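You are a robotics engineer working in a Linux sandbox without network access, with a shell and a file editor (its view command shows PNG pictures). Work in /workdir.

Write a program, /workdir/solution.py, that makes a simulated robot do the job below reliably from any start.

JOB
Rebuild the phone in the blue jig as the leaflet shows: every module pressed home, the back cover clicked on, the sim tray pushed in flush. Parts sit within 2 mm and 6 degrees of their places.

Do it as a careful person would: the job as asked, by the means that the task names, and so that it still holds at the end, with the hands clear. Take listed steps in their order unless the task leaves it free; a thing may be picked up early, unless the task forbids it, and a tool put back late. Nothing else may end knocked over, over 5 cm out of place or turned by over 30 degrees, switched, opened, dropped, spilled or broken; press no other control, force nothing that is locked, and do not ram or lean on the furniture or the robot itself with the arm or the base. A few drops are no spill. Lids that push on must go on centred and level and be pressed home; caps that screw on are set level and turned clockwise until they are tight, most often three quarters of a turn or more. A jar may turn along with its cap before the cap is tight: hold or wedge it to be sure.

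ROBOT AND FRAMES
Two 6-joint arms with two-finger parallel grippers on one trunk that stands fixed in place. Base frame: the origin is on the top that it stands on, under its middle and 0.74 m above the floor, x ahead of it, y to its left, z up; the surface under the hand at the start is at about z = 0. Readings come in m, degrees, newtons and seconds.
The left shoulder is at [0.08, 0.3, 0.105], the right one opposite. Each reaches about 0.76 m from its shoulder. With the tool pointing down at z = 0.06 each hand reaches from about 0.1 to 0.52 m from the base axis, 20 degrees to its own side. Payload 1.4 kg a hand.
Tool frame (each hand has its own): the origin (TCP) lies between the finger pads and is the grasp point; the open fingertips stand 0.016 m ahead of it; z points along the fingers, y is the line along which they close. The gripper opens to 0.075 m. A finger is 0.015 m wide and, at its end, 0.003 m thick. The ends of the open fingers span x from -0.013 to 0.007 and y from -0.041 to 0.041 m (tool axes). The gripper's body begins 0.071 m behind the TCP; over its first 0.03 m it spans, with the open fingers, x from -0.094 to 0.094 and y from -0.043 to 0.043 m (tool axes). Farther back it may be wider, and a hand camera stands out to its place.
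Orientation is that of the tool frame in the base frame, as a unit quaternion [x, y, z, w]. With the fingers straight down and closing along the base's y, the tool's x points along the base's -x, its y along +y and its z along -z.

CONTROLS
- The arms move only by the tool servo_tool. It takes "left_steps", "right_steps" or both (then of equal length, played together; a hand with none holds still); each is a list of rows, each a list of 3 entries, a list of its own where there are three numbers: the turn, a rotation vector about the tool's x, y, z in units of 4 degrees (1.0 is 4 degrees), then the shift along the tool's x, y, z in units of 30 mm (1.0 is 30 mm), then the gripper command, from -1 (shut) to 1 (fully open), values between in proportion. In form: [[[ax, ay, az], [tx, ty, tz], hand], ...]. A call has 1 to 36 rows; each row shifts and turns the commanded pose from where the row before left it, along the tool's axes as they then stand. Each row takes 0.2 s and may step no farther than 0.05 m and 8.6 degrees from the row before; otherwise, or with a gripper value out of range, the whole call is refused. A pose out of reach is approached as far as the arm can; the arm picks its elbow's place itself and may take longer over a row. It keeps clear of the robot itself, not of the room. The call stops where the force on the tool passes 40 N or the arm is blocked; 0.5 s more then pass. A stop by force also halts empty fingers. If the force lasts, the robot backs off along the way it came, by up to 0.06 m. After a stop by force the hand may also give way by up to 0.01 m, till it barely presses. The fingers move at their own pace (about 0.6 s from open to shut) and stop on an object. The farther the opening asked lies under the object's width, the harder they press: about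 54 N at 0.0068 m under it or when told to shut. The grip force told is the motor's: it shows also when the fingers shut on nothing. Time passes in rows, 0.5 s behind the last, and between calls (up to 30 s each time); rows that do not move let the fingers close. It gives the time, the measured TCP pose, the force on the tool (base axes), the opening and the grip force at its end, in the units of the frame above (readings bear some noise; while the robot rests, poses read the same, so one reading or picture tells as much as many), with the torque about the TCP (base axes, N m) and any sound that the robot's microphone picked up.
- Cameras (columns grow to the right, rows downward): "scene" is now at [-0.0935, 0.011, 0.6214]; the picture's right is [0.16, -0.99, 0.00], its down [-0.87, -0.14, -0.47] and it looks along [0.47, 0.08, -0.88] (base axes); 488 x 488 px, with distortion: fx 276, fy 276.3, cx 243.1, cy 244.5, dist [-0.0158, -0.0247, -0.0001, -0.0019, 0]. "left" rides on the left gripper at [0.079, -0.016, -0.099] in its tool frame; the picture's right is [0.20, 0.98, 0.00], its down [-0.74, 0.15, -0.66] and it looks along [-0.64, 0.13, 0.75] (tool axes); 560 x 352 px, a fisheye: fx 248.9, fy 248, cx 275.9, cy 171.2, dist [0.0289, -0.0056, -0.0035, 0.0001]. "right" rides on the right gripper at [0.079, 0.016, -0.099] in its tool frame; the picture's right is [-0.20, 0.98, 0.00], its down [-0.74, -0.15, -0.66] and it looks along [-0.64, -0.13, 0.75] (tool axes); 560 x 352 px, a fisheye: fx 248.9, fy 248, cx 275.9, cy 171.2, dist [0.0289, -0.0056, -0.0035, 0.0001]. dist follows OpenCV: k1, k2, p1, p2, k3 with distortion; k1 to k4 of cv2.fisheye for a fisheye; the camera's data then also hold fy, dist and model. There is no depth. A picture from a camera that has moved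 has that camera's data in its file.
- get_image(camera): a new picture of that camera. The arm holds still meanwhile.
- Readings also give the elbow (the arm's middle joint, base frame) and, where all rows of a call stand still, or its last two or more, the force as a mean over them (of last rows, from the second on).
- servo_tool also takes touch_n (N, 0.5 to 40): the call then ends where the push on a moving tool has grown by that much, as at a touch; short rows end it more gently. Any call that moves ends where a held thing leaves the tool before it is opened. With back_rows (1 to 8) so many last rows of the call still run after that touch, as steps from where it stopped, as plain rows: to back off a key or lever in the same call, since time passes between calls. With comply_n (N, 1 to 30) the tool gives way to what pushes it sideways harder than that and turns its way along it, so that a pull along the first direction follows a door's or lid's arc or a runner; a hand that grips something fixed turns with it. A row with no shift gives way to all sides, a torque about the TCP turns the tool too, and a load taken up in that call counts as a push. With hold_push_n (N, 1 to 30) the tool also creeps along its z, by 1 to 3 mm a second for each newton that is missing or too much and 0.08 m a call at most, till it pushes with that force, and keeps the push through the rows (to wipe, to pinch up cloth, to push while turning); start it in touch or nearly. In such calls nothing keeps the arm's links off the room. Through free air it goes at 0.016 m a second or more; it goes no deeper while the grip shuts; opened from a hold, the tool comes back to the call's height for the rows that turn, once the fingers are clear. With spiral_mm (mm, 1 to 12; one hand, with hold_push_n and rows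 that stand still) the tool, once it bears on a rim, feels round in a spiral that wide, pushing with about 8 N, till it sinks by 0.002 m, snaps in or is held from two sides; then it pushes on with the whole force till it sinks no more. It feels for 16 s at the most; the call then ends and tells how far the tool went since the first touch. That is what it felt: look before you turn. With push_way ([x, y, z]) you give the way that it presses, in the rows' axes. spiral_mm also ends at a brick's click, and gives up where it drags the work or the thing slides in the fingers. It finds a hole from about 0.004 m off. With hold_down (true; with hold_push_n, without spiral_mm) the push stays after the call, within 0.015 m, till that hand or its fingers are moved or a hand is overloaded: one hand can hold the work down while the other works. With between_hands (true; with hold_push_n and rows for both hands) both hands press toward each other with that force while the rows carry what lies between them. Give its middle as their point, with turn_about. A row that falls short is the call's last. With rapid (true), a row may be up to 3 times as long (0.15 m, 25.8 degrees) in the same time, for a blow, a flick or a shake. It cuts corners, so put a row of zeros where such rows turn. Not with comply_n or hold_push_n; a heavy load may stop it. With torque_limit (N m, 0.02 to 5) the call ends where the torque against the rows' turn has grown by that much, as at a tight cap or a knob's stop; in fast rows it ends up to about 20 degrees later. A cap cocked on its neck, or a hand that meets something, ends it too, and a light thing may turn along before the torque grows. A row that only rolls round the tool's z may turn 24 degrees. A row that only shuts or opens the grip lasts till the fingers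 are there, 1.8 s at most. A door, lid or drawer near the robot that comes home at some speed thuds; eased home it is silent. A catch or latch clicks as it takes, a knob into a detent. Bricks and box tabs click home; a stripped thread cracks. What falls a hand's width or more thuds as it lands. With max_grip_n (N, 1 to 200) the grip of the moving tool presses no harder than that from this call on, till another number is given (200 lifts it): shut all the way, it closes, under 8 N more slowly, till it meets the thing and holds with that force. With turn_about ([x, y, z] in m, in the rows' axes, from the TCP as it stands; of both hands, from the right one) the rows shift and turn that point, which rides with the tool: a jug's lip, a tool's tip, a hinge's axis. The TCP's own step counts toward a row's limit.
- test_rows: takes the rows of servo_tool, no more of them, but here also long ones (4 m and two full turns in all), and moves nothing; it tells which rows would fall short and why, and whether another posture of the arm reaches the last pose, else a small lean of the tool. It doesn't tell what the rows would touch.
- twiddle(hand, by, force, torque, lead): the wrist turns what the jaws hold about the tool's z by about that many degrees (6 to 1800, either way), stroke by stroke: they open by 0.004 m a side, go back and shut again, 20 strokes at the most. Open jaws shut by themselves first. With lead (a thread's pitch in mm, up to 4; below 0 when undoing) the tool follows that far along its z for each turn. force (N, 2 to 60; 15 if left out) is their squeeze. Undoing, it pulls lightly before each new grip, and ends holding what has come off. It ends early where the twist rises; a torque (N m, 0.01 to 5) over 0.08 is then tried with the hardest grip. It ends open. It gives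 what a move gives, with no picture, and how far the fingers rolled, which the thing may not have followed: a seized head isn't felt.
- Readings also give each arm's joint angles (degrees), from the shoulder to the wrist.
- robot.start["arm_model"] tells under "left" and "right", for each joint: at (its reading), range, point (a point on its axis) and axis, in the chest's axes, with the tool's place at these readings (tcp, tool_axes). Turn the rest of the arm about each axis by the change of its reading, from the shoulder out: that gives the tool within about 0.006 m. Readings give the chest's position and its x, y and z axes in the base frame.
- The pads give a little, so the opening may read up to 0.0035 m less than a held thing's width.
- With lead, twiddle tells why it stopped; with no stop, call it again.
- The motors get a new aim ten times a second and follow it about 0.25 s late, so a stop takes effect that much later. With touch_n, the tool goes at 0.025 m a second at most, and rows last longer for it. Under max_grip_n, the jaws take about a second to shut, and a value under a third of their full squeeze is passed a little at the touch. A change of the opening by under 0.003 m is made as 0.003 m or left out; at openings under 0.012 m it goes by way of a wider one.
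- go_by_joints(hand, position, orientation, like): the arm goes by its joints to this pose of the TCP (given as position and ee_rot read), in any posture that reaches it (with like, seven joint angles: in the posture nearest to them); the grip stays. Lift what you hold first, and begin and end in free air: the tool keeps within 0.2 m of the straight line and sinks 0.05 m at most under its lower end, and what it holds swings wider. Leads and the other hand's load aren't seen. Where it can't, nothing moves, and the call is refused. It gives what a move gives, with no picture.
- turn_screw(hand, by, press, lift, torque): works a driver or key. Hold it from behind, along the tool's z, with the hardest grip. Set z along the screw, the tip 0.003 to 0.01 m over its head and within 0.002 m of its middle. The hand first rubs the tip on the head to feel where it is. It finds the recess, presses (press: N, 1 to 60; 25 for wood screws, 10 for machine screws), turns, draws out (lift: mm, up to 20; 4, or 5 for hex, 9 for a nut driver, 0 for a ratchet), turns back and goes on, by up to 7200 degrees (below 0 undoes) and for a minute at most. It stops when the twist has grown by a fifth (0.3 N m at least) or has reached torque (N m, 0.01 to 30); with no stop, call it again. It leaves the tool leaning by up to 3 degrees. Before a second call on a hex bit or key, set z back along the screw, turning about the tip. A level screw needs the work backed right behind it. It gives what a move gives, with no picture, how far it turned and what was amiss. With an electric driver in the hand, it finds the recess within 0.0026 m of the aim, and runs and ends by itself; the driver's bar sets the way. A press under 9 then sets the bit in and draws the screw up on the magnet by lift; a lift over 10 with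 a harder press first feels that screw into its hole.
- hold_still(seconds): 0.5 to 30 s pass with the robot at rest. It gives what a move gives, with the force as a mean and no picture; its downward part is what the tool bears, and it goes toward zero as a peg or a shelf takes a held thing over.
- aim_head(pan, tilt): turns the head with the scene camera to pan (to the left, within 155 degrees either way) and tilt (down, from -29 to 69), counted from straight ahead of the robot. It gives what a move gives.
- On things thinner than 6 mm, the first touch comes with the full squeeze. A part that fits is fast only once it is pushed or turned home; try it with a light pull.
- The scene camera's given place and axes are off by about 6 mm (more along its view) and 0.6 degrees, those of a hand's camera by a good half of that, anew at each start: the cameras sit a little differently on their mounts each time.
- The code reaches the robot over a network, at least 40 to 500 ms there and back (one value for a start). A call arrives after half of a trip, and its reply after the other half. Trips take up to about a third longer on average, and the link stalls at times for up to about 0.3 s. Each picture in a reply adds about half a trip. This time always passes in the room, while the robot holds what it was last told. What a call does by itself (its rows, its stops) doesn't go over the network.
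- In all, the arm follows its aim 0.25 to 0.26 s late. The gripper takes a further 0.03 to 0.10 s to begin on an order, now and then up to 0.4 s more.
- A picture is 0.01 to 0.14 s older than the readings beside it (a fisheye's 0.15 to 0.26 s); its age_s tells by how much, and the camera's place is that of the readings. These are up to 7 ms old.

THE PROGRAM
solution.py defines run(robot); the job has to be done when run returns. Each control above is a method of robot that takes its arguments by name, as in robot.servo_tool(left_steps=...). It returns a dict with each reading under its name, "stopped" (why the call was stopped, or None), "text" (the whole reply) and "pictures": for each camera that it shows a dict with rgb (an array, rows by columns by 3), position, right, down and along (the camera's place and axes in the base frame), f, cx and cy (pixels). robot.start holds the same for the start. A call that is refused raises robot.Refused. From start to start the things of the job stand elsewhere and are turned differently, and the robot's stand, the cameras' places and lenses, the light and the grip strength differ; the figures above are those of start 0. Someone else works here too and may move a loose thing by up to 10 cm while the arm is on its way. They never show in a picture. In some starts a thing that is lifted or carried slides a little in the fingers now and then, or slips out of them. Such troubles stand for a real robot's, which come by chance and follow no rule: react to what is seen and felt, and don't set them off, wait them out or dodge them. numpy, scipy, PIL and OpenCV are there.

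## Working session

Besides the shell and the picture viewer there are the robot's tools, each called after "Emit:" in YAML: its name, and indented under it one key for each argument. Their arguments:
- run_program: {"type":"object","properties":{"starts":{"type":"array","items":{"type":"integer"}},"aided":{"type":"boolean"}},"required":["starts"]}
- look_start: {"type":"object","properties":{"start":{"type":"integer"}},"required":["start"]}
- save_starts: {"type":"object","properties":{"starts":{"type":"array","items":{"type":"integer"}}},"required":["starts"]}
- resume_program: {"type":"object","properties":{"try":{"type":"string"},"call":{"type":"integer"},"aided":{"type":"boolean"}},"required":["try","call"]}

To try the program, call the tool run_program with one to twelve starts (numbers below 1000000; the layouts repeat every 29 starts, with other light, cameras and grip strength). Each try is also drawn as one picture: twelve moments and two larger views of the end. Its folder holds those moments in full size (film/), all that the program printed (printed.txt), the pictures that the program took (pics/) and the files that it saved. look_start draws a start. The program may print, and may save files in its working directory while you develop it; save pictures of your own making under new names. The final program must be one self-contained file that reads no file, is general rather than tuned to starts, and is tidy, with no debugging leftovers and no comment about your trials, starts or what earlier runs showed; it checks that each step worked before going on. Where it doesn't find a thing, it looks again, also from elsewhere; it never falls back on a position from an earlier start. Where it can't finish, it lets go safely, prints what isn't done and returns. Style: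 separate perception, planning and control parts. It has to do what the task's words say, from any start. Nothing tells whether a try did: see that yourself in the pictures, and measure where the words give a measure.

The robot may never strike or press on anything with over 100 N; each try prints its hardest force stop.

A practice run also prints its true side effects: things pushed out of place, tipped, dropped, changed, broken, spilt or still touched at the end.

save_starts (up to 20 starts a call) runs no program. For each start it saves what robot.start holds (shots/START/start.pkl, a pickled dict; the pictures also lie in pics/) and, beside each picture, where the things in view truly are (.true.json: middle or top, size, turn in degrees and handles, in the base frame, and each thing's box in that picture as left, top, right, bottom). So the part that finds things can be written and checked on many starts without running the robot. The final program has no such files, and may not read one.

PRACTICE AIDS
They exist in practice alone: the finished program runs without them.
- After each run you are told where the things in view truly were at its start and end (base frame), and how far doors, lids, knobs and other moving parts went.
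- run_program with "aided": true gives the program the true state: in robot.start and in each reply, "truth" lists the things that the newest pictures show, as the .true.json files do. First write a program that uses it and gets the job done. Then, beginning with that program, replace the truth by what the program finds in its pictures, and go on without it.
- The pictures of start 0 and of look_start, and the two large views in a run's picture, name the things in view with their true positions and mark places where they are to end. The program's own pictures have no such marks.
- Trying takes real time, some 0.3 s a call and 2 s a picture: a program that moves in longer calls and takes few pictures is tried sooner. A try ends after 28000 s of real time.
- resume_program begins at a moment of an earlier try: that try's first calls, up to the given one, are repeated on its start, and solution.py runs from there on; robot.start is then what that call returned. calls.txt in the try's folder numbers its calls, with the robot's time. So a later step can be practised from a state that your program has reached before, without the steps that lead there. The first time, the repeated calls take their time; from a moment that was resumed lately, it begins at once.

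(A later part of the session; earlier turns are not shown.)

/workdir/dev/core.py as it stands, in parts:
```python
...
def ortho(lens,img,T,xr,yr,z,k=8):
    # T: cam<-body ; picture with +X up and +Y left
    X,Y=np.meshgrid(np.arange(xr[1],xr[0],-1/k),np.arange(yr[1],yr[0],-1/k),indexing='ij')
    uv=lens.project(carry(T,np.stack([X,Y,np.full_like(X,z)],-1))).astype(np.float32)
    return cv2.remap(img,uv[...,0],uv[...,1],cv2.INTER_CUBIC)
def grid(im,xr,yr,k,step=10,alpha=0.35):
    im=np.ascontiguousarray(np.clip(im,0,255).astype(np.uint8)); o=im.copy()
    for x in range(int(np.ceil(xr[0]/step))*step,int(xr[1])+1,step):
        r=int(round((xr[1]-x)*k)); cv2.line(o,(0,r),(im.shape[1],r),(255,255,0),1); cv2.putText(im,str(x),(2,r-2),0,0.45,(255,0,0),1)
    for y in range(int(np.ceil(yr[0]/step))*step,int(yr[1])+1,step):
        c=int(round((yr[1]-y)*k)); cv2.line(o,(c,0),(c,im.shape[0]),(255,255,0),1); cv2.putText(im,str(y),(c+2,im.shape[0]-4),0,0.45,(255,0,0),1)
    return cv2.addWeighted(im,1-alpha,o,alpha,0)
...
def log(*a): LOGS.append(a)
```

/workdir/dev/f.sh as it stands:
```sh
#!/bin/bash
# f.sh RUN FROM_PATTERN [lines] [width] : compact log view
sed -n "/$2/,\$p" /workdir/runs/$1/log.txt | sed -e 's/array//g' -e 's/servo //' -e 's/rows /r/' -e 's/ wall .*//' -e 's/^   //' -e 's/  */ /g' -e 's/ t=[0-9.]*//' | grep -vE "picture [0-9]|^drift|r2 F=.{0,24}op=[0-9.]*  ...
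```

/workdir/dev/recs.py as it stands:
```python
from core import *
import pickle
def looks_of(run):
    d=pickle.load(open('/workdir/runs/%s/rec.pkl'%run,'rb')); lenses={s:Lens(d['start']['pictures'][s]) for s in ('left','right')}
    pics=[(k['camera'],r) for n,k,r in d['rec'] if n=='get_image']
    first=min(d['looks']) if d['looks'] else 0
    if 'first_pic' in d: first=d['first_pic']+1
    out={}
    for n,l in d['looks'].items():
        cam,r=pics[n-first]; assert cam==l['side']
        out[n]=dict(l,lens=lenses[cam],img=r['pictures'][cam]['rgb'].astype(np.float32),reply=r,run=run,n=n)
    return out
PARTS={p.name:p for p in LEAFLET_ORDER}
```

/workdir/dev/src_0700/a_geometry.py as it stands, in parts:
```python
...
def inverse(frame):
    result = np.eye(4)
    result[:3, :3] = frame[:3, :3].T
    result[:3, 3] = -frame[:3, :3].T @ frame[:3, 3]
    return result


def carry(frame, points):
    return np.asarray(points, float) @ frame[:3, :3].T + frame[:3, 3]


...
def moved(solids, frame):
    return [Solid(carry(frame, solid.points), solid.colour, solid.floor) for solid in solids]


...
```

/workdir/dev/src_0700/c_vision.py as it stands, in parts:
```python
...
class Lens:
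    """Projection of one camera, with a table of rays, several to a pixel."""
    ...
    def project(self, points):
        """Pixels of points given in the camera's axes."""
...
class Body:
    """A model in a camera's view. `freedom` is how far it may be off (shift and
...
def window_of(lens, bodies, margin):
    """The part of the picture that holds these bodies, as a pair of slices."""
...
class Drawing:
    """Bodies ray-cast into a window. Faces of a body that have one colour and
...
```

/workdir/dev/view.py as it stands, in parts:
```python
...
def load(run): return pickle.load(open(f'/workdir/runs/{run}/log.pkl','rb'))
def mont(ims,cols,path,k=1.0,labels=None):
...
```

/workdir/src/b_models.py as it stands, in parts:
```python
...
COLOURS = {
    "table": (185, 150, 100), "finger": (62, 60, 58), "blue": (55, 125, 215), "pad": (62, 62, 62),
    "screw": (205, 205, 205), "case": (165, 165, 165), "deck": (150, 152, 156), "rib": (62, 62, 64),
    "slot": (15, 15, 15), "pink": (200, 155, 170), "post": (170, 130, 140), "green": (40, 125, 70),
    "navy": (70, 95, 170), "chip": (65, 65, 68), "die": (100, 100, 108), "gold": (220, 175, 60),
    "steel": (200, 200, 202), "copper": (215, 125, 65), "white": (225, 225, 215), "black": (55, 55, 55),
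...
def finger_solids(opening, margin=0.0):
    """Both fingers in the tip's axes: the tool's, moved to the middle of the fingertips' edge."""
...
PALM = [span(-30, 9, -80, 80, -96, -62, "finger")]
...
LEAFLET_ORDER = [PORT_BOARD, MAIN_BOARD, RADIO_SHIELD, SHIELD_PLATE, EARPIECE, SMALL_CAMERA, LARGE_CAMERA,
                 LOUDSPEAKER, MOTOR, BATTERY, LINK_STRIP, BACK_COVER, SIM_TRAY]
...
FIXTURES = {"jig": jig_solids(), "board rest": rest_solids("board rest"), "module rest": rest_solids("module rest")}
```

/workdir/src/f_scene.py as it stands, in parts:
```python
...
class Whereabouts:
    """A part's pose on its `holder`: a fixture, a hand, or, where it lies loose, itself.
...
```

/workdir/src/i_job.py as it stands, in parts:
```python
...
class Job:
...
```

Emit:
run_program:
  starts: [16,17,6,11]
  aided: true

```text
start 16: the program ran to its end; ended at 556 s after 413 calls; force stops 0; side effects: none; picture: runs/033_start16/film.png
truly, at the start (base frame, m): earpiece middle [0.296, 0.277, 0.017], turned -101.0 degrees; phone battery middle [0.152, -0.062, 0.017], turned -99.0 degrees; loaded sim tray middle [0.234, 0.262, 0.015], turned -101.0 degrees; main board middle [0.199, 0.328, 0.016], turned -101.0 degrees; shield plate middle [0.178, 0.273, 0.015], turned -101.0 degrees; radio shield middle [0.289, 0.239, 0.015], turned -101.0 degrees; large camera middle [0.262, 0.322, 0.018], turned -101.0 degrees; small camera middle [0.303, 0.314, 0.018], turned -101.0 degrees; port board middle [0.143, -0.128, 0.016], turned -99.0 degrees; loudspeaker middle [0.201, -0.137, 0.017], turned -99.0 degrees; link strip middle [0.254, -0.099, 0.017], turned -99.0 degrees; back cover middle [0.112, 0.115, 0.004], turned 171.0 degrees; thumb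 nut middle [0.428, 0.44, 0.015], turned 90.0 degrees; thumb nut middle [0.368, 0.44, 0.015], turned 90.0 degrees; phone leaflet middle [0.522, 0.167, 0.133], turned -101.0 degrees; beeper middle [0.312, 0.444, 0.014], turned -90.0 degrees
truly, at the end (base frame, m): earpiece middle [0.296, 0.277, 0.017], turned -101.0 degrees; phone battery middle [0.175, 0.02, 0.003], turned -58.0 degrees; main board middle [0.199, 0.328, 0.016], turned -101.0 degrees; shield plate middle [0.178, 0.273, 0.015], turned -101.0 degrees; radio shield middle [0.289, 0.239, 0.015], turned -101.0 degrees; large camera middle [0.262, 0.322, 0.018], turned -101.0 degrees; small camera middle [0.303, 0.314, 0.018], turned -101.0 degrees; port board middle [0.143, -0.128, 0.016], turned -99.0 degrees; link strip middle [0.254, -0.099, 0.017], turned -99.0 degrees; back cover middle [0.268, 0.07, 0.031], turned -90.0 degrees; board rest middle [0.237, 0.29, 0.008], turned -101.0 degrees; socket clamp middle [0.222, 0.458, 0.016], turned -90.0 degrees; coin battery middle [0.282, 0.444, 0.016], turned -90.0 degrees; beeper middle [0.312, 0.444, 0.014], turned -90.0 degrees; chip rest middle [0.258, 0.49, 0.01], turned -90.0 degrees; thumb nut middle [0.368, 0.44, 0.015], turned 90.0 degrees
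Trouble with the vibration motor: the vibration motor does not go home
Trouble with the battery: the left hand did not get through: stopped in row 4 (left hand): the held thing left the tool; the commanded pose is now the measured one
Trouble with the battery: the left hand did not get through: stopped in row 5 (left hand): the held thing left the tool; the commanded pose is now the measured one
Trouble with the battery: the battery is not where it was
Trouble with the battery: the battery is not where it was
Trouble with the battery: the fingers missed the battery
Trouble with the battery: the fingers missed the battery
Trouble with the sim tray: no hand can take the sim tray where it lies

start 17: the program ran to its end; ended at 383 s after 288 calls; force stops 0; side effects: none; picture: runs/033_start17/film.png
truly, at the start (base frame, m): earpiece middle [0.338, 0.333, 0.017], turned -106.0 degrees; phone battery middle [0.192, -0.087, 0.017], turned -70.0 degrees; loaded sim tray middle [0.275, 0.324, 0.015], turned -106.0 degrees; main board middle [0.246, 0.393, 0.016], turned -106.0 degrees; shield plate middle [0.22, 0.34, 0.015], turned -106.0 degrees; radio shield middle [0.328, 0.296, 0.015], turned -106.0 degrees; large camera middle [0.308, 0.381, 0.018], turned -106.0 degrees; small camera middle [0.349, 0.369, 0.018], turned -106.0 degrees; port board middle [0.215, -0.149, 0.016], turned -70.0 degrees; loudspeaker middle [0.27, -0.129, 0.017], turned -70.0 degrees; link strip middle [0.298, -0.071, 0.017], turned -70.0 degrees; back cover middle [0.381, 0.077, 0.004], turned -129.0 degrees; board rest middle [0.281, 0.351, 0.008], turned -106.0 degrees; thumb nut middle [0.368, 0.49, 0.015], turned 90.0 degrees; thumb nut middle [0.428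, 0.49, 0.015], turned 90.0 degrees; open phone frame middle [0.268, 0.12, 0.026], turned -90.0 degrees
truly, at the end (base frame, m): earpiece middle [0.338, 0.333, 0.017], turned -106.0 degrees; loaded sim tray middle [0.253, 0.149, 0.025], turned -91.0 degrees; main board middle [0.246, 0.393, 0.016], turned -106.0 degrees; shield plate middle [0.22, 0.34, 0.015], turned -106.0 degrees; radio shield middle [0.328, 0.296, 0.015], turned -106.0 degrees; large camera middle [0.308, 0.381, 0.018], turned -106.0 degrees; small camera middle [0.349, 0.369, 0.018], turned -106.0 degrees; port board middle [0.215, -0.149, 0.016], turned -70.0 degrees; link strip middle [0.298, -0.071, 0.017], turned -70.0 degrees; back cover middle [0.268, 0.12, 0.031], turned -90.0 degrees; board rest middle [0.281, 0.351, 0.008], turned -106.0 degrees; coin battery middle [0.282, 0.494, 0.016], turned -90.0 degrees; socket clamp middle [0.222, 0.508, 0.016], turned -90.0 degrees; beeper middle [0.312, 0.494, 0.014], turned -90.0 degrees; open phone frame middle [0.268, 0.12, 0.026], turned -90.0 degrees; thumb nut middle [0.368, 0.49, 0.015], turned 90.0 degrees

start 6: the program ran to its end; ended at 375 s after 278 calls; force stops 0; side effects: none; picture: runs/033_start6/film.png
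truly, at the start (base frame, m): earpiece middle [0.29, 0.242, 0.017], turned -71.0 degrees; phone battery middle [0.139, -0.156, 0.017], turned -73.0 degrees; loaded sim tray middle [0.244, 0.198, 0.015], turned -71.0 degrees; main board middle [0.181, 0.237, 0.016], turned -71.0 degrees; shield plate middle [0.191, 0.179, 0.015], turned -71.0 degrees; radio shield middle [0.303, 0.206, 0.015], turned -71.0 degrees; large camera middle [0.238, 0.264, 0.018], turned -71.0 degrees; small camera middle [0.278, 0.278, 0.018], turned -71.0 degrees; port board middle [0.16, -0.218, 0.016], turned -73.0 degrees; loudspeaker middle [0.216, -0.201, 0.017], turned -73.0 degrees; link strip middle [0.246, -0.143, 0.017], turned -73.0 degrees; back cover middle [0.415, 0.139, 0.004], turned -83.0 degrees; thumb nut middle [0.368, 0.39, 0.015], turned 90.0 degrees; thumb nut middle [0.428, 0.39, 0.015], turned 90.0 degrees; beeper middle [0.312, 0.394, 0.014], turned -90.0 degrees; coin battery middle [0.282, 0.394, 0.016], turned -90.0 degrees
truly, at the end (base frame, m): earpiece middle [0.29, 0.242, 0.017], turned -71.0 degrees; main board middle [0.181, 0.237, 0.016], turned -71.0 degrees; shield plate middle [0.191, 0.179, 0.015], turned -71.0 degrees; radio shield middle [0.303, 0.206, 0.015], turned -71.0 degrees; large camera middle [0.238, 0.264, 0.018], turned -71.0 degrees; small camera middle [0.278, 0.278, 0.018], turned -71.0 degrees; port board middle [0.16, -0.218, 0.016], turned -73.0 degrees; link strip middle [0.246, -0.143, 0.017], turned -73.0 degrees; back cover middle [0.268, 0.02, 0.031], turned -90.0 degrees; coin battery middle [0.282, 0.394, 0.016], turned -90.0 degrees; socket clamp middle [0.222, 0.408, 0.016], turned -90.0 degrees; beeper middle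 [0.312, 0.394, 0.014], turned -90.0 degrees; board rest middle [0.233, 0.224, 0.008], turned -71.0 degrees; hard disk middle [0.31, 0.47, 0.056], turned 0.0 degrees; chip rest middle [0.258, 0.44, 0.01], turned -90.0 degrees; flash drive middle [0.274, 0.458, 0.016], turned -90.0 degrees
Trouble with the battery: the right hand did not get through: stopped in row 4 (right hand): the held thing left the tool; the commanded pose is now the measured one

start 11: the program ran to its end; ended at 605 s after 308 calls; force stops 0; side effects: none; picture: runs/033_start11/film.png
truly, at the start (base frame, m): earpiece middle [0.406, 0.268, 0.017], turned -96.0 degrees; vibration motor middle [0.3, -0.104, 0.017], turned -73.0 degrees; phone battery middle [0.235, -0.097, 0.017], turned -73.0 degrees; loaded sim tray middle [0.345, 0.248, 0.015], turned -96.0 degrees; main board middle [0.305, 0.31, 0.016], turned -96.0 degrees; shield plate middle [0.289, 0.254, 0.015], turned -96.0 degrees; radio shield middle [0.402, 0.23, 0.015], turned -96.0 degrees; large camera middle [0.368, 0.31, 0.018], turned -96.0 degrees; small camera middle [0.41, 0.305, 0.018], turned -96.0 degrees; port board middle [0.256, -0.16, 0.016], turned -73.0 degrees; loudspeaker middle [0.312, -0.142, 0.017], turned -73.0 degrees; link strip middle [0.342, -0.084, 0.017], turned -73.0 degrees; back cover middle [0.436, 0.061, 0.004], turned 19.0 degrees; board rest middle [0.346, 0.276, 0.008], turned -96.0 degrees; open phone frame middle [0.318, 0.12, 0.026], turned -90.0 degrees; thumb nut middle [0.418, 0.49, 0.015], turned 90.0 degrees
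truly, at the end (base frame, m): earpiece middle [0.406, 0.268, 0.017], turned -96.0 degrees; main board middle [0.305, 0.31, 0.016], turned -96.0 degrees; shield plate middle [0.289, 0.254, 0.015], turned -96.0 degrees; radio shield middle [0.402, 0.23, 0.015], turned -96.0 degrees; large camera middle [0.368, 0.31, 0.018], turned -96.0 degrees; port board middle [0.256, -0.16, 0.016], turned -73.0 degrees; link strip middle [0.342, -0.084, 0.017], turned -73.0 degrees; back cover middle [0.318, 0.12, 0.033], turned -90.0 degrees; board rest middle [0.346, 0.276, 0.008], turned -96.0 degrees; socket clamp middle [0.272, 0.508, 0.016], turned -90.0 degrees; coin battery middle [0.332, 0.494, 0.016], turned -90.0 degrees; beeper middle [0.362, 0.494, 0.014], turned -90.0 degrees; open phone frame middle [0.318, 0.12, 0.026], turned -90.0 degrees; chip rest middle [0.308, 0.54, 0.01], turned -90.0 degrees; thumb nut middle [0.418, 0.49, 0.015], turned 90.0 degrees; module rest middle [0.286, -0.106, 0.007], turned -73.0 degrees
Trouble with the battery: the left hand did not get through: stopped in row 7 (left hand): the held thing left the tool; the commanded pose is now the measured one
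Trouble with the back cover: the left hand did not get through: stopped in row 18 (left hand): the held thing left the tool; the commanded pose is now the measured one
Trouble with the back cover: the back cover is not where it was
Trouble with the back cover: the back cover is not where it was
Trouble with the back cover: the back cover is not where it was
Trouble with the back cover: the back cover is not where it was
Trouble with the back cover: the back cover is not where it was
```

```bash
cd /workdir && for s in 16 6 11; do echo "-- $s"; grep -B7 -m1 "held thing left" runs/033_start$s/log.txt | sed -e 's/array//g' -e 's/servo //' -e 's/  */ /g' | grep -v "picture\|drift" | cut -c1-170; done; grep -h "held thing left" runs/0[23]*/log.txt | wc -l;  for f in runs/022_start5 runs/03*; do grep -E "^== @[0-9]+ (pick|lay_in)|#[0-9]+ .*held thing left" $f/log.txt | awk -v f=$f '/pick/{n++; p=$4" "$5} /held thing/{match($0,/t=[0-9.]+/); t=substr($0,RSTART,RLENGTH); match($0,/rows [0-9]+/); r=substr($0,RSTART,RLENGTH); match($0,/in row [0-9]+/); print f, "pick", n, p, t, r, substr($0,RSTART,RLENGTH)}'; done
```

```text
-- 16
L26 mod m0.89 s1.3 jump [-0.4 -0.4 -0.1] tip [-46.6 24.2 16.8] | m0.88 e0.63 px2626 rel [-0.6 -0.5 -0. 0.1 -0. 0. ] TRUE [152. -62. 17.] -9 tilt 0
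 #114 left rows 4 {'max_grip_n': 15.0} t=163.8 F=[-0.3, 0.0, -0.3] op=41.9 gf=11.2 
held off [-0.63 -0. -0.78 0. -0.11 0. ]
 #115 left rows 4 t=165.3 F=[-0.3, 0.1, -1.4] op=41.9 gf=10.7 
== @115 lay_in battery wall 192
 #116 left rows 4 t=166.7 F=[0.0, 0.3, -0.6] op=41.9 gf=11.3 
 #117 left rows 8 t=168.2 F=[1.3, -0.2, 0.6] op=32.4 gf=0.0 NOTE ['stopped in row 4 (left hand): the held thing left the tool; the commanded pose is now the measured one'
-- 6
 #108 right rows 2 t=136.0 F=[0.2, 0.2, 1.2] op=55.0 gf=0.1 
L24 mod m0.86 s0.9 jump [ 0.1 -0.2 -0.2] tip [-46.1 24.2 16.4] | m0.89 e0.62 px2744 rel [-0.2 0.3 -0. -0. -0. -0. ] TRUE [ 139. -156. 17.] 17 tilt 0
 #110 right rows 4 {'max_grip_n': 15.0} t=138.2 F=[0.2, 0.6, 1.5] op=42.0 gf=12.5 
held off [ 0.36 -0. 0.7 0. 0.26 0. ]
 #111 right rows 4 t=139.7 F=[-0.4, 0.7, -1.5] op=42.0 gf=12.5 
== @111 lay_in battery wall 161
 #112 right rows 4 t=141.7 F=[0.7, 2.2, 0.0] op=31.2 gf=0.1 NOTE ['stopped in row 4 (right hand): the held thing left the tool; the commanded pose is now the measured one
-- 11
L23 mod m0.88 s0.3 jump [-0.1 0.2 0.1] tip [-45.9 24.4 16.7] | m0.90 e0.65 px2849 rel [-0.2 -0.7 -0. 0.1 0. -0. ] TRUE [235. -97. 17.] 17 tilt 0
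 #107 left rows 4 {'max_grip_n': 15.0} t=129.3 F=[-0.2, 1.5, -0.2] op=41.9 gf=10.9 
held off [-0.16 -0. -0.79 -0. 0.09 -0. ]
 #108 left rows 3 t=130.5 F=[0.3, -0.1, -1.2] op=41.9 gf=10.6 
== @108 lay_in battery wall 148
 #109 left rows 4 t=131.9 F=[-0.2, 0.9, -1.1] op=41.9 gf=10.8 
 #110 left rows 10 t=134.2 F=[1.5, -2.2, -0.2] op=21.9 gf=0.1 NOTE ['stopped in row 7 (left hand): the held thing left the tool; the commanded pose is now the measured on
26
runs/022_start5 pick 10 battery right t=454.6 rows 11 in row 6
runs/030_start71 pick 10 battery right t=472.5 rows 4 in row 4
runs/031_start58 pick 2 main board t=75.0 rows 9 in row 6
runs/031_start66 pick 11 link strip t=463.0 rows 9 in row 3
runs/031_start72 pick 1 port board t=25.6 rows 4 in row 4
runs/031_start72 pick 7 small camera t=266.4 rows 9 in row 5
runs/033_start11 pick 3 battery left t=134.2 rows 10 in row 7
runs/033_start11 pick 5 back cover t=213.2 rows 18 in row 18
runs/033_start16 pick 3 battery left t=168.2 rows 8 in row 4
runs/033_start16 pick 4 battery left t=212.3 rows 6 in row 5
runs/033_start6 pick 3 battery right t=141.7 rows 4 in row 4
runs/033_start6 pick 3 battery right t=142.5 rows 4 in row 1
```

```bash
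cd /workdir && grep -E "RESULT|STOPPED|protrusion|pushed" runs/033_start*/log.txt | sed -e 's/array//g' -e 's/  */ /g' -e 's/runs.033_start//' -e 's/.log.txt//' | grep -E "tray|protr|pushed|cover" | cut -c1-175; dev/f.sh 033_start11 "TROUBLE back cover" 26 210
```

```text
11:STOPPED the back cover is still not in after 6 attempts
11:RESULT back cover (([316., 119., 33.]), 1.0, 1, ([29., 38.])) None motor (np.float64(28.0), 0.0, 0)
11:pushed [ 0.36 1.2 -1.68]
11:protrusion [-0.03 -0.25 -0.49 -0.65 -0.59 -0.5 -0.4 -0.4 -0.52 -0.67 -0.75 -0.78 -0.8 -0.77 -0.68 -0.53 -0.42 -0.38 -0.4 -0.47 -0.6 -0.83 -0.97]
11:RESULT sim tray (([303., 148., 25.]), 0.0, 0, ([25., 26.])) (([318., 120., 26.]), 0.0, 0, ([22., 30.])) motor None
16:RESULT back cover (([268., 70., 31.]), 0.0, 0, ([28., 35.])) (([268., 70., 26.]), 0.0, 0, ([22., 30.])) motor (np.float64(28.0), 0.0, 0)
16:pushed [ 0.27 0.77 -1.83]
16:protrusion [ 0.11 -0.19 -0.4 -0.56 -0.56 -0.52 -0.48 -0.46 -0.51 -0.59 -0.66 -0.72 -0.75 -0.73 -0.67 -0.57 -0.48 -0.41 -0.38 -0.42 -0.47 -0.59 -0.82]
16:RESULT sim tray (([253., 99., 25.]), -1.0, 0, ([25., 26.])) (([268., 70., 26.]), 0.0, 0, ([22., 30.])) motor None
17:RESULT back cover (([268., 120., 31.]), 0.0, 0, ([28., 35.])) (([268., 120., 26.]), 0.0, 0, ([22., 30.])) motor (np.float64(28.0), 1.0, 0)
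17:pushed [ 0.29 1.8 -1.83]
17:protrusion [ 0.2 -0.12 -0.34 -0.48 -0.56 -0.55 -0.55 -0.52 -0.53 -0.58 -0.63 -0.67 -0.71 -0.71 -0.66 -0.58 -0.5 -0.43 -0.4 -0.41 -0.46 -0.56 -0.79]
17:RESULT sim tray (([253., 149., 25.]), -1.0, 0, ([25., 26.])) (([268., 120., 26.]), 0.0, 0, ([22., 30.])) motor (np.float64(28.0), 1.0, 0)
6:RESULT back cover (([268., 20., 31.]), 0.0, 0, ([28., 35.])) (([268., 20., 26.]), 0.0, 0, ([22., 30.])) motor (np.float64(28.0), -1.0, 0)
6:pushed [ 0.24 -0.81 -2.42]
6:protrusion [ 0.09 -0.21 -0.46 -0.59 -0.58 -0.58 -0.56 -0.59 -0.64 -0.71 -0.74 -0.76 -0.77 -0.72 -0.63 -0.52 -0.44 -0.42 -0.46 -0.5 -0.65 -0.85 -0.96]
6:RESULT sim tray (([253., 50., 25.]), 0.0, 0, ([25., 26.])) (([268., 20., 26.]), 0.0, 0, ([22., 30.])) motor (np.float64(28.0), -1.0, 0)
TROUBLE back cover the left hand did not get through: stopped in row 18 (left hand): the held thing left the tool; the commanded pose is now the measured one
== @165 recover back cover
#166 left r4 {'max_grip_n': 15.0} F=[1.0, -1.3, -0.8] op=20.7 gf=0.2 
#167 left r4 {'max_grip_n': 15.0} F=[-0.5, 0.6, 0.4] op=0.0 gf=0.0 
#168 left r4 {'max_grip_n': 15.0} F=[0.2, -0.2, -0.4] op=0.0 gf=0.0 
#169 left r1 F=[0.1, -0.6, 0.1] op=63.9 gf=0.0 
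== @169 survey
#170 left r15 F=[1.6, -0.9, 0.8] op=63.9 gf=0.0 
afar 0.5 0.78 [322. 125.]
afar 0.49 0.78 [322. 126.]
afar 0.57 0.87 [349. 279.]
afar 0.31 0.57 [264. 344.]
afar 0.59 0.89 [288. -98.]
afar 0.34 0.64 [399. -57.]
afar 0.5 0.76 [ 258. -415.]
== @171 find back cover 
#173 right r15 F=[1.2, -0.5, -0.4] op=74.7 gf=0.0 
search [(0.47, 0.3, ([ 238., -432., 2.]), 90, 7), (0.46, 0.17, ([ 233., -422., 30.]), -83, 11)]
#176 right r28 F=[2.9, 0.9, 0.0] op=74.7 gf=0.0 
search [(0.59, 0.28, ([ 207., -436., 2.]), 95, 10), (0.59, 0.27, ([ 206., -437., 2.]), -85, 5), (0.59, 0.25, ([ 232., -435., 1.]), 94, 6), (0.51, 0.16, ([ 195., -438., 28.]), 93, 11), (0.57, 0.19, ([ 164., -439
#179 right r15 F=[-1.1, -0.1, -0.8] op=74.7 gf=0.0 
search [(0.53, 0.39, ([ 186., -435., 1.]), 91, 10), (0.54, 0.34, ([ 188., -435., 2.]), -89, 7), (0.51, 0.35, ([ 205., -435., 3.]), 93, 5), (0.58, 0.37, ([ 214., -434., 0.]), -84, 6), (0.56, 0.32, ([ 224., -434.
#182 right r21 F=[1.2, -0.7, -0.4] op=74.7 gf=0.1 
search [(0.56, 0.3, ([ 224., -433., 3.]), 94, 10), (0.54, 0.27, ([ 223., -433., 3.]), -85, 9), (0.51, 0.4, ([ 178., -438., 0.]), 96, 7), (0.53, 0.26, ([ 245., -432., 3.]), 94, 10), (0.63, 0.28, ([ 195., -427., 
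#185 right r28 F=[-2.5, -0.6, 0.4] op=74.7 gf=0.1 
search [(0.56, 0.29, ([ 217., -434., 2.]), 94, 3), (0.52, 0.2, ([ 243., -433., 3.]), 93, 7), (0.61, 0.31, ([ 215., -435., 1.]), -85, 8), (0.56, 0.25, ([ 244., -433., 2.]), -86, 8), (0.66, 0.17, ([ 268., -431., 
```

```bash
cd /workdir && dev/f.sh 033_start16 "TROUBLE battery" 62 200 | grep -vE "^#[0-9]+ (left|right) r[0-9]+ F|^== @[0-9]+ (survey|fetch|choose)|^afar"; grep -B12 "TROUBLE vibration" runs/033_start16/log.txt | grep -E "touch|after|^L" | cut -c1-170
```

```text
TROUBLE battery the left hand did not get through: stopped in row 4 (left hand): the held thing left the tool; the commanded pose is now the measured one
== @117 recover battery
#118 left r4 {'max_grip_n': 15.0} F=[-0.6, 2.4, 0.6] op=6.8 gf=0.0 
#119 left r4 {'max_grip_n': 15.0} F=[1.3, 0.0, -0.8] op=0.0 gf=2.5 
#120 left r4 {'max_grip_n': 15.0} F=[-0.3, 0.6, -0.7] op=0.0 gf=2.4 
== @123 find battery 
search [(0.92, 0.66, ([192., -19., 4.]), 7, 6), (0.7, 0.42, ([200., -17., 7.]), 7, 5), (0.71, 0.55, ([190., -18., 5.]), 6, 11), (0.89, 0.46, ([188., 21., 1.]), -173, 10), (0.78, 0.45, ([202., -18., 29
== @127 pick battery left yaw -90 pitch 0 cost 0.0
L29 bat m0.85 s0.7 jump [-0.1 0.1 -0. ] tip [-1.1 1.6 51.4] TRUE [176. -15. 7.] 8 tilt 8
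L30 bat m0.91 s1.8 jump [-0.2 0.1 0. ] tip [-0.9 0.7 17.3] TRUE [176. -15. 7.] 8 tilt 8
L31 bat m0.92 s1.4 jump [-0.3 0. 0.2] tip [-0.2 0.9 7.6] TRUE [176. -15. 7.] 8 tilt 8
#136 left r4 {'max_grip_n': 15.0} F=[0.2, 0.2, 1.2] op=41.9 gf=12.8 
held off [ 0.73 -0. -0.11 0. 0.14 0. ]
== @137 lay_in battery
TROUBLE battery the left hand did not get through: stopped in row 5 (left hand): the held thing left the tool; the commanded pose is now the measured one
== @139 recover battery
#140 left r4 {'max_grip_n': 15.0} F=[0.2, 0.4, 0.6] op=0.0 gf=44.9 
== @143 find battery 
search [(0.88, 0.46, ([186., 24., 0.]), 27, 8), (0.93, 0.46, ([192., 14., 0.]), -154, 8), (0.59, 0.15, ([217., 22., 27.]), -58, 16), (0.95, 0.53, ([203., 22., 28.]), 29, 6), (0.95, 0.62, ([203., 16., 
== @148 pick battery left yaw -90 pitch 0 cost 0.0
L34 bat m0.57 s5.6 jump [ 4.1 -2.4 1.9] tip [-5.9 -7.3 53.4] TRUE [175. 20. 3.] 32 tilt 180
L35 bat m0.49 s5.6 jump [0. 0. 0.] tip [ 0.8 0.5 40.3] TRUE [175. 20. 3.] 32 tilt 180
L36 bat m0.48 s5.6 jump [0. 0. 0.] tip [ 0.8 0.5 40.3] TRUE [175. 20. 3.] 32 tilt 180
TROUBLE battery the battery is not where it was
== @153 recover battery
touch [-0.97  0.51  0.23]
after [-1.78  7.64 -6.36] False
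L19 jig m0.86 s2.7 jump [0.5 0.4 0.1] tip [  6.9 -35.4  42.7] | m0.89 e0.61 px294 rel [-0.2  0.   0.1 -1.9  0.8  2.9] TRUE [274.  26.  28.] 1 tilt 0
```

```bash
cd /workdir
cat dev/exp16.py | head -50; cat dev/pic.py; python - <<'E'
import pickle,numpy as np
for s in (44,45,46,47):
    d=pickle.load(open(f'/workdir/runs/029_start{s}/shots.pkl','rb'))
    out=[]
    for i,x in enumerate(d['shots']):
        if x['kind']=='near' or True:
            t=x['truth']; out.append((x['part'],x['kind'][0],None if t is None else (int(t[0][2]),int(t[2]))))
    import itertools
    print(s,len(out),'; '.join('%s %s %s'%(k[:9],''.join(o[1] for o in g),g[-1][2]) for k,g in ((k,list(g)) for k,g in itertools.groupby(out,lambda o:o[0]))))
print(d['shots'][0].keys(), d['shots'][0]['state'].keys())
E
```

```text
def main(robot):
    # every part is dropped, often turned over, and then pictured from far and near
    job = Job(robot); instrument(job, robot, False); job.begin(); rng = np.random.default_rng(int(abs(robot.start['left_position'][2]) * 1e5) + 2)
    shots = []
    def shoot(hand, part, centre, kind):
        state = state_of(job, robot); image = hand.picture()
        shots.append(dict(state=state, image=image.astype(np.uint8), side=hand.side, part=part.name, centre=centre, kind=kind, truth=true_of(robot, part.name), frame=true_of(robot, 'phone frame'), n=robot.pics))
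        pickle.dump(dict(start=robot.start, shots=shots), open('shots.pkl', 'wb'))
    for part in LEAFLET_ORDER:
        try:
            job.fetch(part); hand = job.hands[job.grasp.side]
            hand.move(at_height(hand.tip, TRAVEL_HEIGHT), pace=10)
            seat = job.seat(part)[:3, 3]; share = rng.choice([rng.random(), 1.0], p=(0.65, 0.35))
            goal = hand.tip; goal[:2, 3] += share * (seat[:2] + rng.normal(0, 14, 2) - goal[:2, 3])
            options = [raised(goal, 30) @ pose(turn=(0, a, 0)) for a in rng.permutation([-75, 75])] if rng.random() < 0.55 and part is not BACK_COVER else []
            options = [t for t in options if strain(job.estimate, hand.side, [[t]])[0] < np.inf and hand.can_reach(raised(goal, 30), t)]
            if options: hand.move(raised(hand.tip, 30), raised(goal, 30), options[0])
            else: hand.move(goal)
            hand.grip(job.grasp.width + 8)
            centre = hand.tip[:3, 3] * (1, 1, 0) + np.r_[rng.normal(0, 25, 2), 0]
            if options: hand.move(raised(goal, 30))
            job.scene.note(part, flat_pose(*centre[:2])); t = None
            for side, tip in [v for v in viewpoints(job.estimate, centre) if v[0] == hand.side][:4]:
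                if sum(s['part'] == part.name for s in shots) < 2 and job.reachable(side, [tip]):
                    job.travel(hand, tip, WIDEST); shoot(hand, part, centre, 'far'); t = shots[-1]['truth'] or t
            log('DROP', part.name, bool(options), t)
            if t is not None:
                n = 0
                for yaw in rng.permutation(8) * 45:
                    tip = flat_pose(*t[0][:2], 0, yaw) @ hand_pose((12, 0, TRAVEL_HEIGHT - 4), 0)
                    if n < 2 and strain(job.estimate, hand.side, [[tip]])[0] < 9 and job.reachable(hand.side, [tip]):
                        job.travel(hand, tip, WIDEST); shoot(hand, part, t[0], 'near'); n += 1
            job.scene.parts[part] = Whereabouts(part.name, np.eye(4)); job.estimate.put(part.name, flat_pose(900, 900))
        except (Trouble, robot.Refused) as t: log('TROUBLE', t)
    job.take_turn()
# pic.py RUN:N ... : the N-th pictures of a run (as numbered in log.txt), upright, side by side
import sys, pickle, numpy as np, cv2
sys.path.insert(0,'/workdir/dev')
from view import mont
out=[]; cache={}
cols=int(sys.argv[1]); k=float(sys.argv[2])
for a in sys.argv[3:]:
    run,ns=a.split(':')
    if run not in cache: cache[run]=pickle.load(open('/workdir/runs/%s/rec.pkl'%run,'rb'))
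    d=cache[run]; pics=[(kk['camera'],r) for n,kk,r in d['rec'] if n=='get_image']
    for n in ns.split(','):
        cam,r=pics[int(n)-1-d.get('first_pic',0)]; im=r['pictures'][cam]['rgb']
        im=np.ascontiguousarray(im if cam=='scene' else im[::-1,::-1])
        out.append(cv2.putText(cv2.copyMakeBorder(im[:352] if cam!='scene' else im[60:412],0,0,0,560-im.shape[1],cv2.BORDER_CONSTANT),n,(3,14),0,0.5,(255,255,0)))
mont(out,cols,'/workdir/pics/a.png',k)
44 52 port boar ffnn (23, 0); main boar ffnn (11, 165); radio shi ffnn (2, 0); shield pl ffnn (2, 180); earpiece ffnn (9, 0); small cam ffnn (12, 15); large cam ffnn (12, 147); vibration ffnn (28, 0); loudspeak ffnn (9, 0); battery ffnn (33, 3); link stri ffnn (31, 2); back cove ffnn (40, 11); sim tray ffnn (30, 19)
45 44 port boar ffnn (8, 0); main boar ffnn (13, 21); radio shi ffnn (15, 90); shield pl ffnn (2, 0); earpiece ffnn (6, 28); small cam ffnn (10, 0); large cam ffnn (29, 168); vibration ffnn (3, 0); loudspeak ffnn (33, 0); battery ffnn (37, 15); link stri ffnn (9, 90)
46 46 port boar fnn (31, 4); main boar ffnn (5, 10); radio shi ffnn (29, 15); shield pl ffn (8, 180); earpiece ffnn (15, 90); small cam ffnn (30, 163); large cam ffnn (7, 90); vibration ffnn (6, 90); loudspeak ffnn (9, 0); battery ffnn (32, 3); back cove ffnn (36, 5); sim tray ffnn (8, 7)
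47 48 port boar ffnn (17, 19); main boar ffnn (2, 0); radio shi ffnn (2, 0); shield pl ffnn (6, 165); earpiece ffnn (3, 180); small cam ffnn (6, 90); large cam ffnn (4, 0); vibration ffnn (30, 90); loudspeak ffnn (6, 90); link stri ffnn (12, 17); back cove ffnn (28, 21); sim tray ffnn (29, 12)
dict_keys(['state', 'image', 'side', 'part', 'centre', 'kind', 'truth', 'frame', 'n']) dict_keys(['pics', 'state', 'cov', 'busy', 'grasp', 'taken_from', 'afar', 'head', 'hands', 'parts'])
```

```bash
cd /workdir && cat > dev/shots.py <<'E'
from core import *
import pickle
class FakeRobot:
    Refused=RuntimeError
    def __init__(s,start): s.start=start
PN={p.name:p for p in LEAFLET_ORDER}
def load(s):
    d=pickle.load(open(f'/workdir/runs/029_start{s}/shots.pkl','rb')); return Job(FakeRobot(d['start'])),d['shots']
def setup(job,x):
    d=x['state']; job.estimate.state=d['state'].copy(); job.estimate.covariance=d['cov'].copy()
    for k,h in d['hands'].items(): vars(job.hands[k]).update(h)
    job.scene.parts.update({p:Whereabouts(**d['parts'][p.name]) for p in LEAFLET_ORDER})
    job.scene.from_afar=dict(d['afar']); hand=job.hands[x['side']]; im=x['image'].astype(np.float32); hand.picture=lambda: im
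    return hand,PN[x['part']],im
E
cat > dev/t55.py <<'E'
from shots import *
out=[]
for s in (44,45,46,47):
    job,shots=load(s); seen=set()
    for i,x in enumerate(shots):
        if x['kind']!='near' or x['part'] in seen or x['truth'] is None: continue
        seen.add(x['part']); hand,part,im=setup(job,x)
        c=hand.lens.project(carry(inverse(hand.camera),x['truth'][0])); r=int(18+part.size.max()*0.9)
        crop=cv2.getRectSubPix(x['image'],(2*r,2*r),tuple(map(float,c)))[::-1,::-1]
        crop=cv2.resize(((crop/255.)**0.8*255).astype(np.uint8),(150,150),interpolation=cv2.INTER_CUBIC)
        out.append(cv2.putText(crop,'%d:%d %s t%d'%(s,i,x['part'][:5],x['truth'][2]),(2,10),0,0.38,(255,255,0)))
mont(out,10,'/workdir/pics/a.png',1)
E
cd dev && OMP_NUM_THREADS=1 python t55.py
```

```text
(no output)
```

View /workdir/pics/a.png

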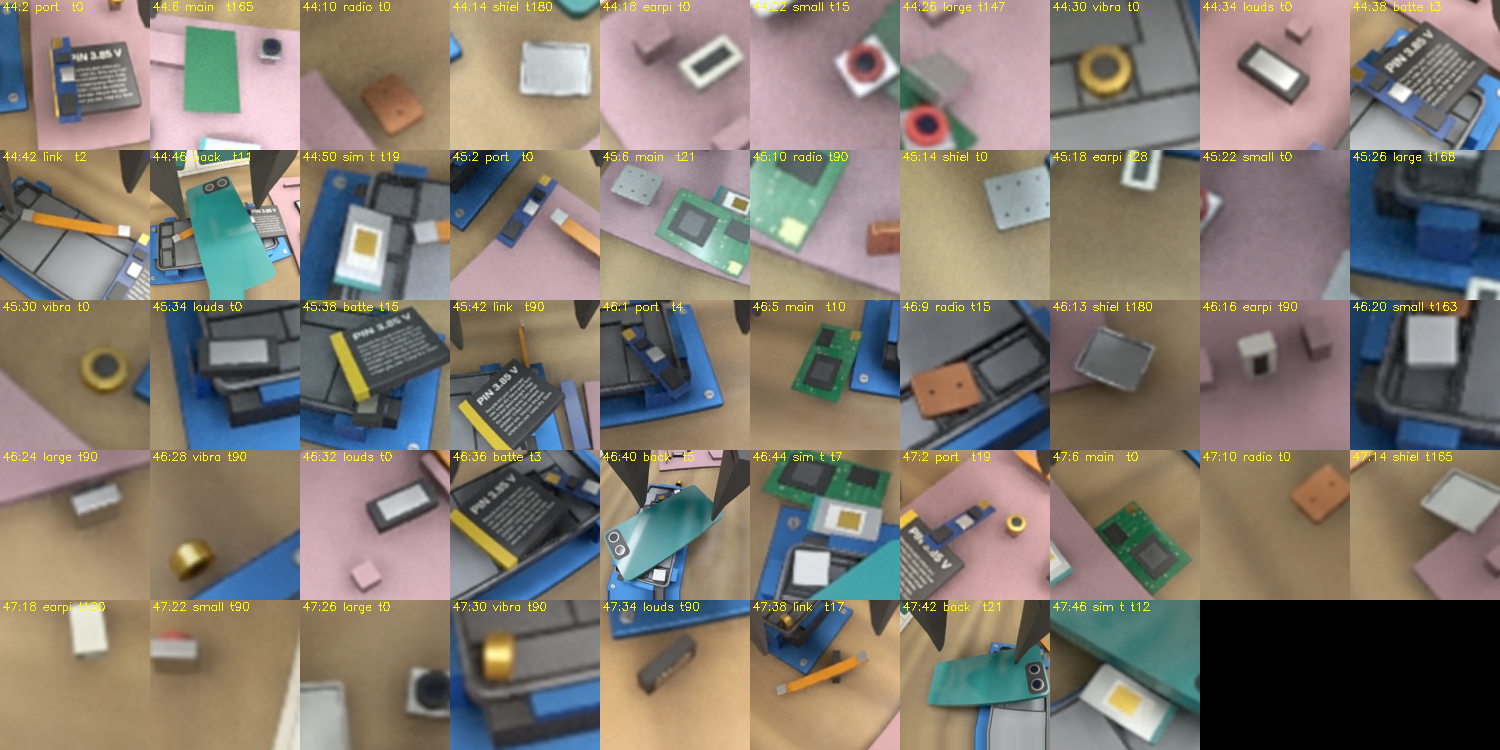

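```bash
cd /workdir && cat > dev/t56.py <<'E'
from core import *
import recs,collections,pickle
acc=collections.defaultdict(list); batt=[]
for run in ['030_start59','030_start61','030_start62','031_start60','031_start66','031_start70','031_start73','031_start76','031_start91','030_start65']:
    d=pickle.load(open('/workdir/runs/%s/rec.pkl'%run,'rb')); pics=[r for n,k,r in d['rec'] if n=='get_image']
    lens={s:Lens(d['start']['pictures'][s]) for s in ('left','right')}; seen=collections.Counter()
    for n,L in d['looks'].items():
        if L['part'] is None or L['subject'] is None: continue
        seen[L['part'],L['fixture']]+=1
        if seen[L['part'],L['fixture']]!=(1 if L['fixture']!='jig' else 2): continue
        im=pics[n-1]['pictures'][L['side']]['rgb'].astype(np.float32); P={p.name:p for p in LEAFLET_ORDER}
        solids=FIXTURES.get(L['fixture'],[])+[s for k,w in L['parts'].items() if w['holder']==L['fixture'] and k!=L['part'] for s in moved(P[k].solids,w['pose'])]
        bodies=[Body(solids,L['anchor']),Body(finger_solids(L['opening'],1)+PALM,L['mount']),Body(P[L['part']].solids,L['subject'])]
        w=window_of(lens[L['side']],bodies[:1],25); D=Drawing(lens[L['side']],bodies,w); p=D.patch[::2,::2]
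        keys=sorted({(k[1],k[4]>0) for k in D.keys}); cls=np.array([keys.index((k[1],k[4]>0)) for k in D.keys])[p]
        cols={}
        for i,k in enumerate(keys):
            m=(cv2.erode((cls==i).astype(np.uint8),np.ones((3,3),np.uint8))>0)&lens[L['side']].usable[w]
            if m.sum()>10: cols[k]=np.log(np.median(im[w][m],0)+15)
        ref=[cols[k]-np.log(np.array(COLOURS[k[0]])+15.) for k in (('pink',True),('blue',True),('table',True)) if k in cols]
        for k,c in cols.items(): acc[k].append(c-np.mean(ref,0))
        if L['part']=='battery' and L['fixture']!='jig' and len(batt)<2: batt.append(ortho(lens[L['side']],im,L['subject'],(-26,26),(-28,28),6,6))
M=np.array([[1/3,1/3,1/3],[1,-1,0],[.5,.5,-1]]).T
for k in sorted(acc,key=lambda k:(not k[1],k[0])):
    a=np.array(acc[k])
    if len(a)>8: print('%-7s %d n%3d'%(k[0],k[1],len(a)),COLOURS[k[0]],(np.exp(np.median(a,0))-15).round().astype(int),(a@M).std(0))
d=pickle.load(open('/workdir/runs/033_start16/rec.pkl','rb')); pics=[(k['camera'],r) for n,k,r in d['rec'] if n=='get_image']
c,r=pics[34]; im=r['pictures'][c]['rgb'][::-1,::-1][20:332,110:446]
mont([grid(b,(-26,26),(-28,28),6,10,0.2) for b in batt]+[np.ascontiguousarray(im)],3,'/workdir/pics/a.png',1)
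E
cd dev && OMP_NUM_THREADS=1 python t56.py
```

```text
black   1 n112 (55, 55, 55) [64 61 60] [0.35 0.04 0.03]
blue    1 n130 (55, 125, 215) [ 51 109 179] [0.12 0.02 0.01]
case    1 n112 (165, 165, 165) [173 185 187] [0.21 0.02 0.02]
chip    1 n180 (65, 65, 68) [85 90 88] [0.28 0.03 0.02]
copper  1 n 91 (215, 125, 65) [201 130  80] [0.35 0.04 0.04]
deck    1 n110 (150, 152, 156) [187 199 201] [0.35 0.02 0.02]
die     1 n 30 (100, 100, 108) [72 70 71] [0.16 0.03 0.01]
glass   1 n108 (50, 52, 65) [52 53 60] [0.52 0.06 0.11]
gold    1 n205 (220, 175, 60) [232 199  94] [0.28 0.07 0.26]
green   1 n110 (40, 125, 70) [ 62 124  87] [0.31 0.14 0.04]
navy    1 n120 (70, 95, 170) [ 94 120 171] [0.24 0.04 0.07]
orange  1 n 55 (230, 140, 40) [235 149  54] [0.12 0.04 0.14]
pad     1 n128 (62, 62, 62) [64 69 72] [0.21 0.03 0.04]
pink    1 n120 (200, 155, 170) [205 159 166] [0.05 0.01 0.02]
post    1 n100 (170, 130, 140) [221 172 178] [0.08 0.01 0.02]
red     1 n 45 (190, 55, 50) [185  72  68] [0.33 0.09 0.06]
rib     1 n 43 (62, 62, 64) [67 69 66] [0.1  0.05 0.03]
screw   1 n117 (205, 205, 205) [167 174 171] [0.22 0.02 0.04]
steel   1 n248 (200, 200, 202) [234 243 239] [0.31 0.03 0.04]
table   1 n250 (185, 150, 100) [190 156 111] [0.1  0.03 0.02]
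teal    1 n 47 (65, 165, 160) [123 201 203] [0.28 0.15 0.07]
white   1 n130 (225, 225, 215) [276 283 279] [0.13 0.03 0.06]
yellow  1 n 60 (240, 200, 60) [250 214  80] [0.25 0.03 0.15]
black   0 n 57 (55, 55, 55) [39 33 32] [0.25 0.1  0.07]
blue    0 n123 (55, 125, 215) [ 37  62 107] [0.13 0.11 0.13]
case    0 n100 (165, 165, 165) [61 69 83] [0.18 0.05 0.12]
chip    0 n 73 (65, 65, 68) [37 46 56] [0.35 0.15 0.25]
finger  0 n250 (62, 60, 58) [69 64 58] [0.11 0.05 0.03]
gold    0 n 40 (220, 175, 60) [105  69  24] [0.31 0.14 0.19]
pad     0 n118 (62, 62, 62) [33 40 51] [0.15 0.07 0.11]
pink    0 n 20 (200, 155, 170) [117  87  81] [0.15 0.01 0.02]
post    0 n118 (170, 130, 140) [103  73  75] [0.15 0.02 0.02]
rib     0 n 34 (62, 62, 64) [46 50 58] [0.26 0.04 0.1 ]
steel   0 n126 (200, 200, 202) [91 80 78] [0.33 0.17 0.06]
teal    0 n 12 (65, 165, 160) [ 69 131 118] [0.25 0.06 0.07]
white   0 n 93 (225, 225, 215) [133 128 116] [0.44 0.05 0.02]
```

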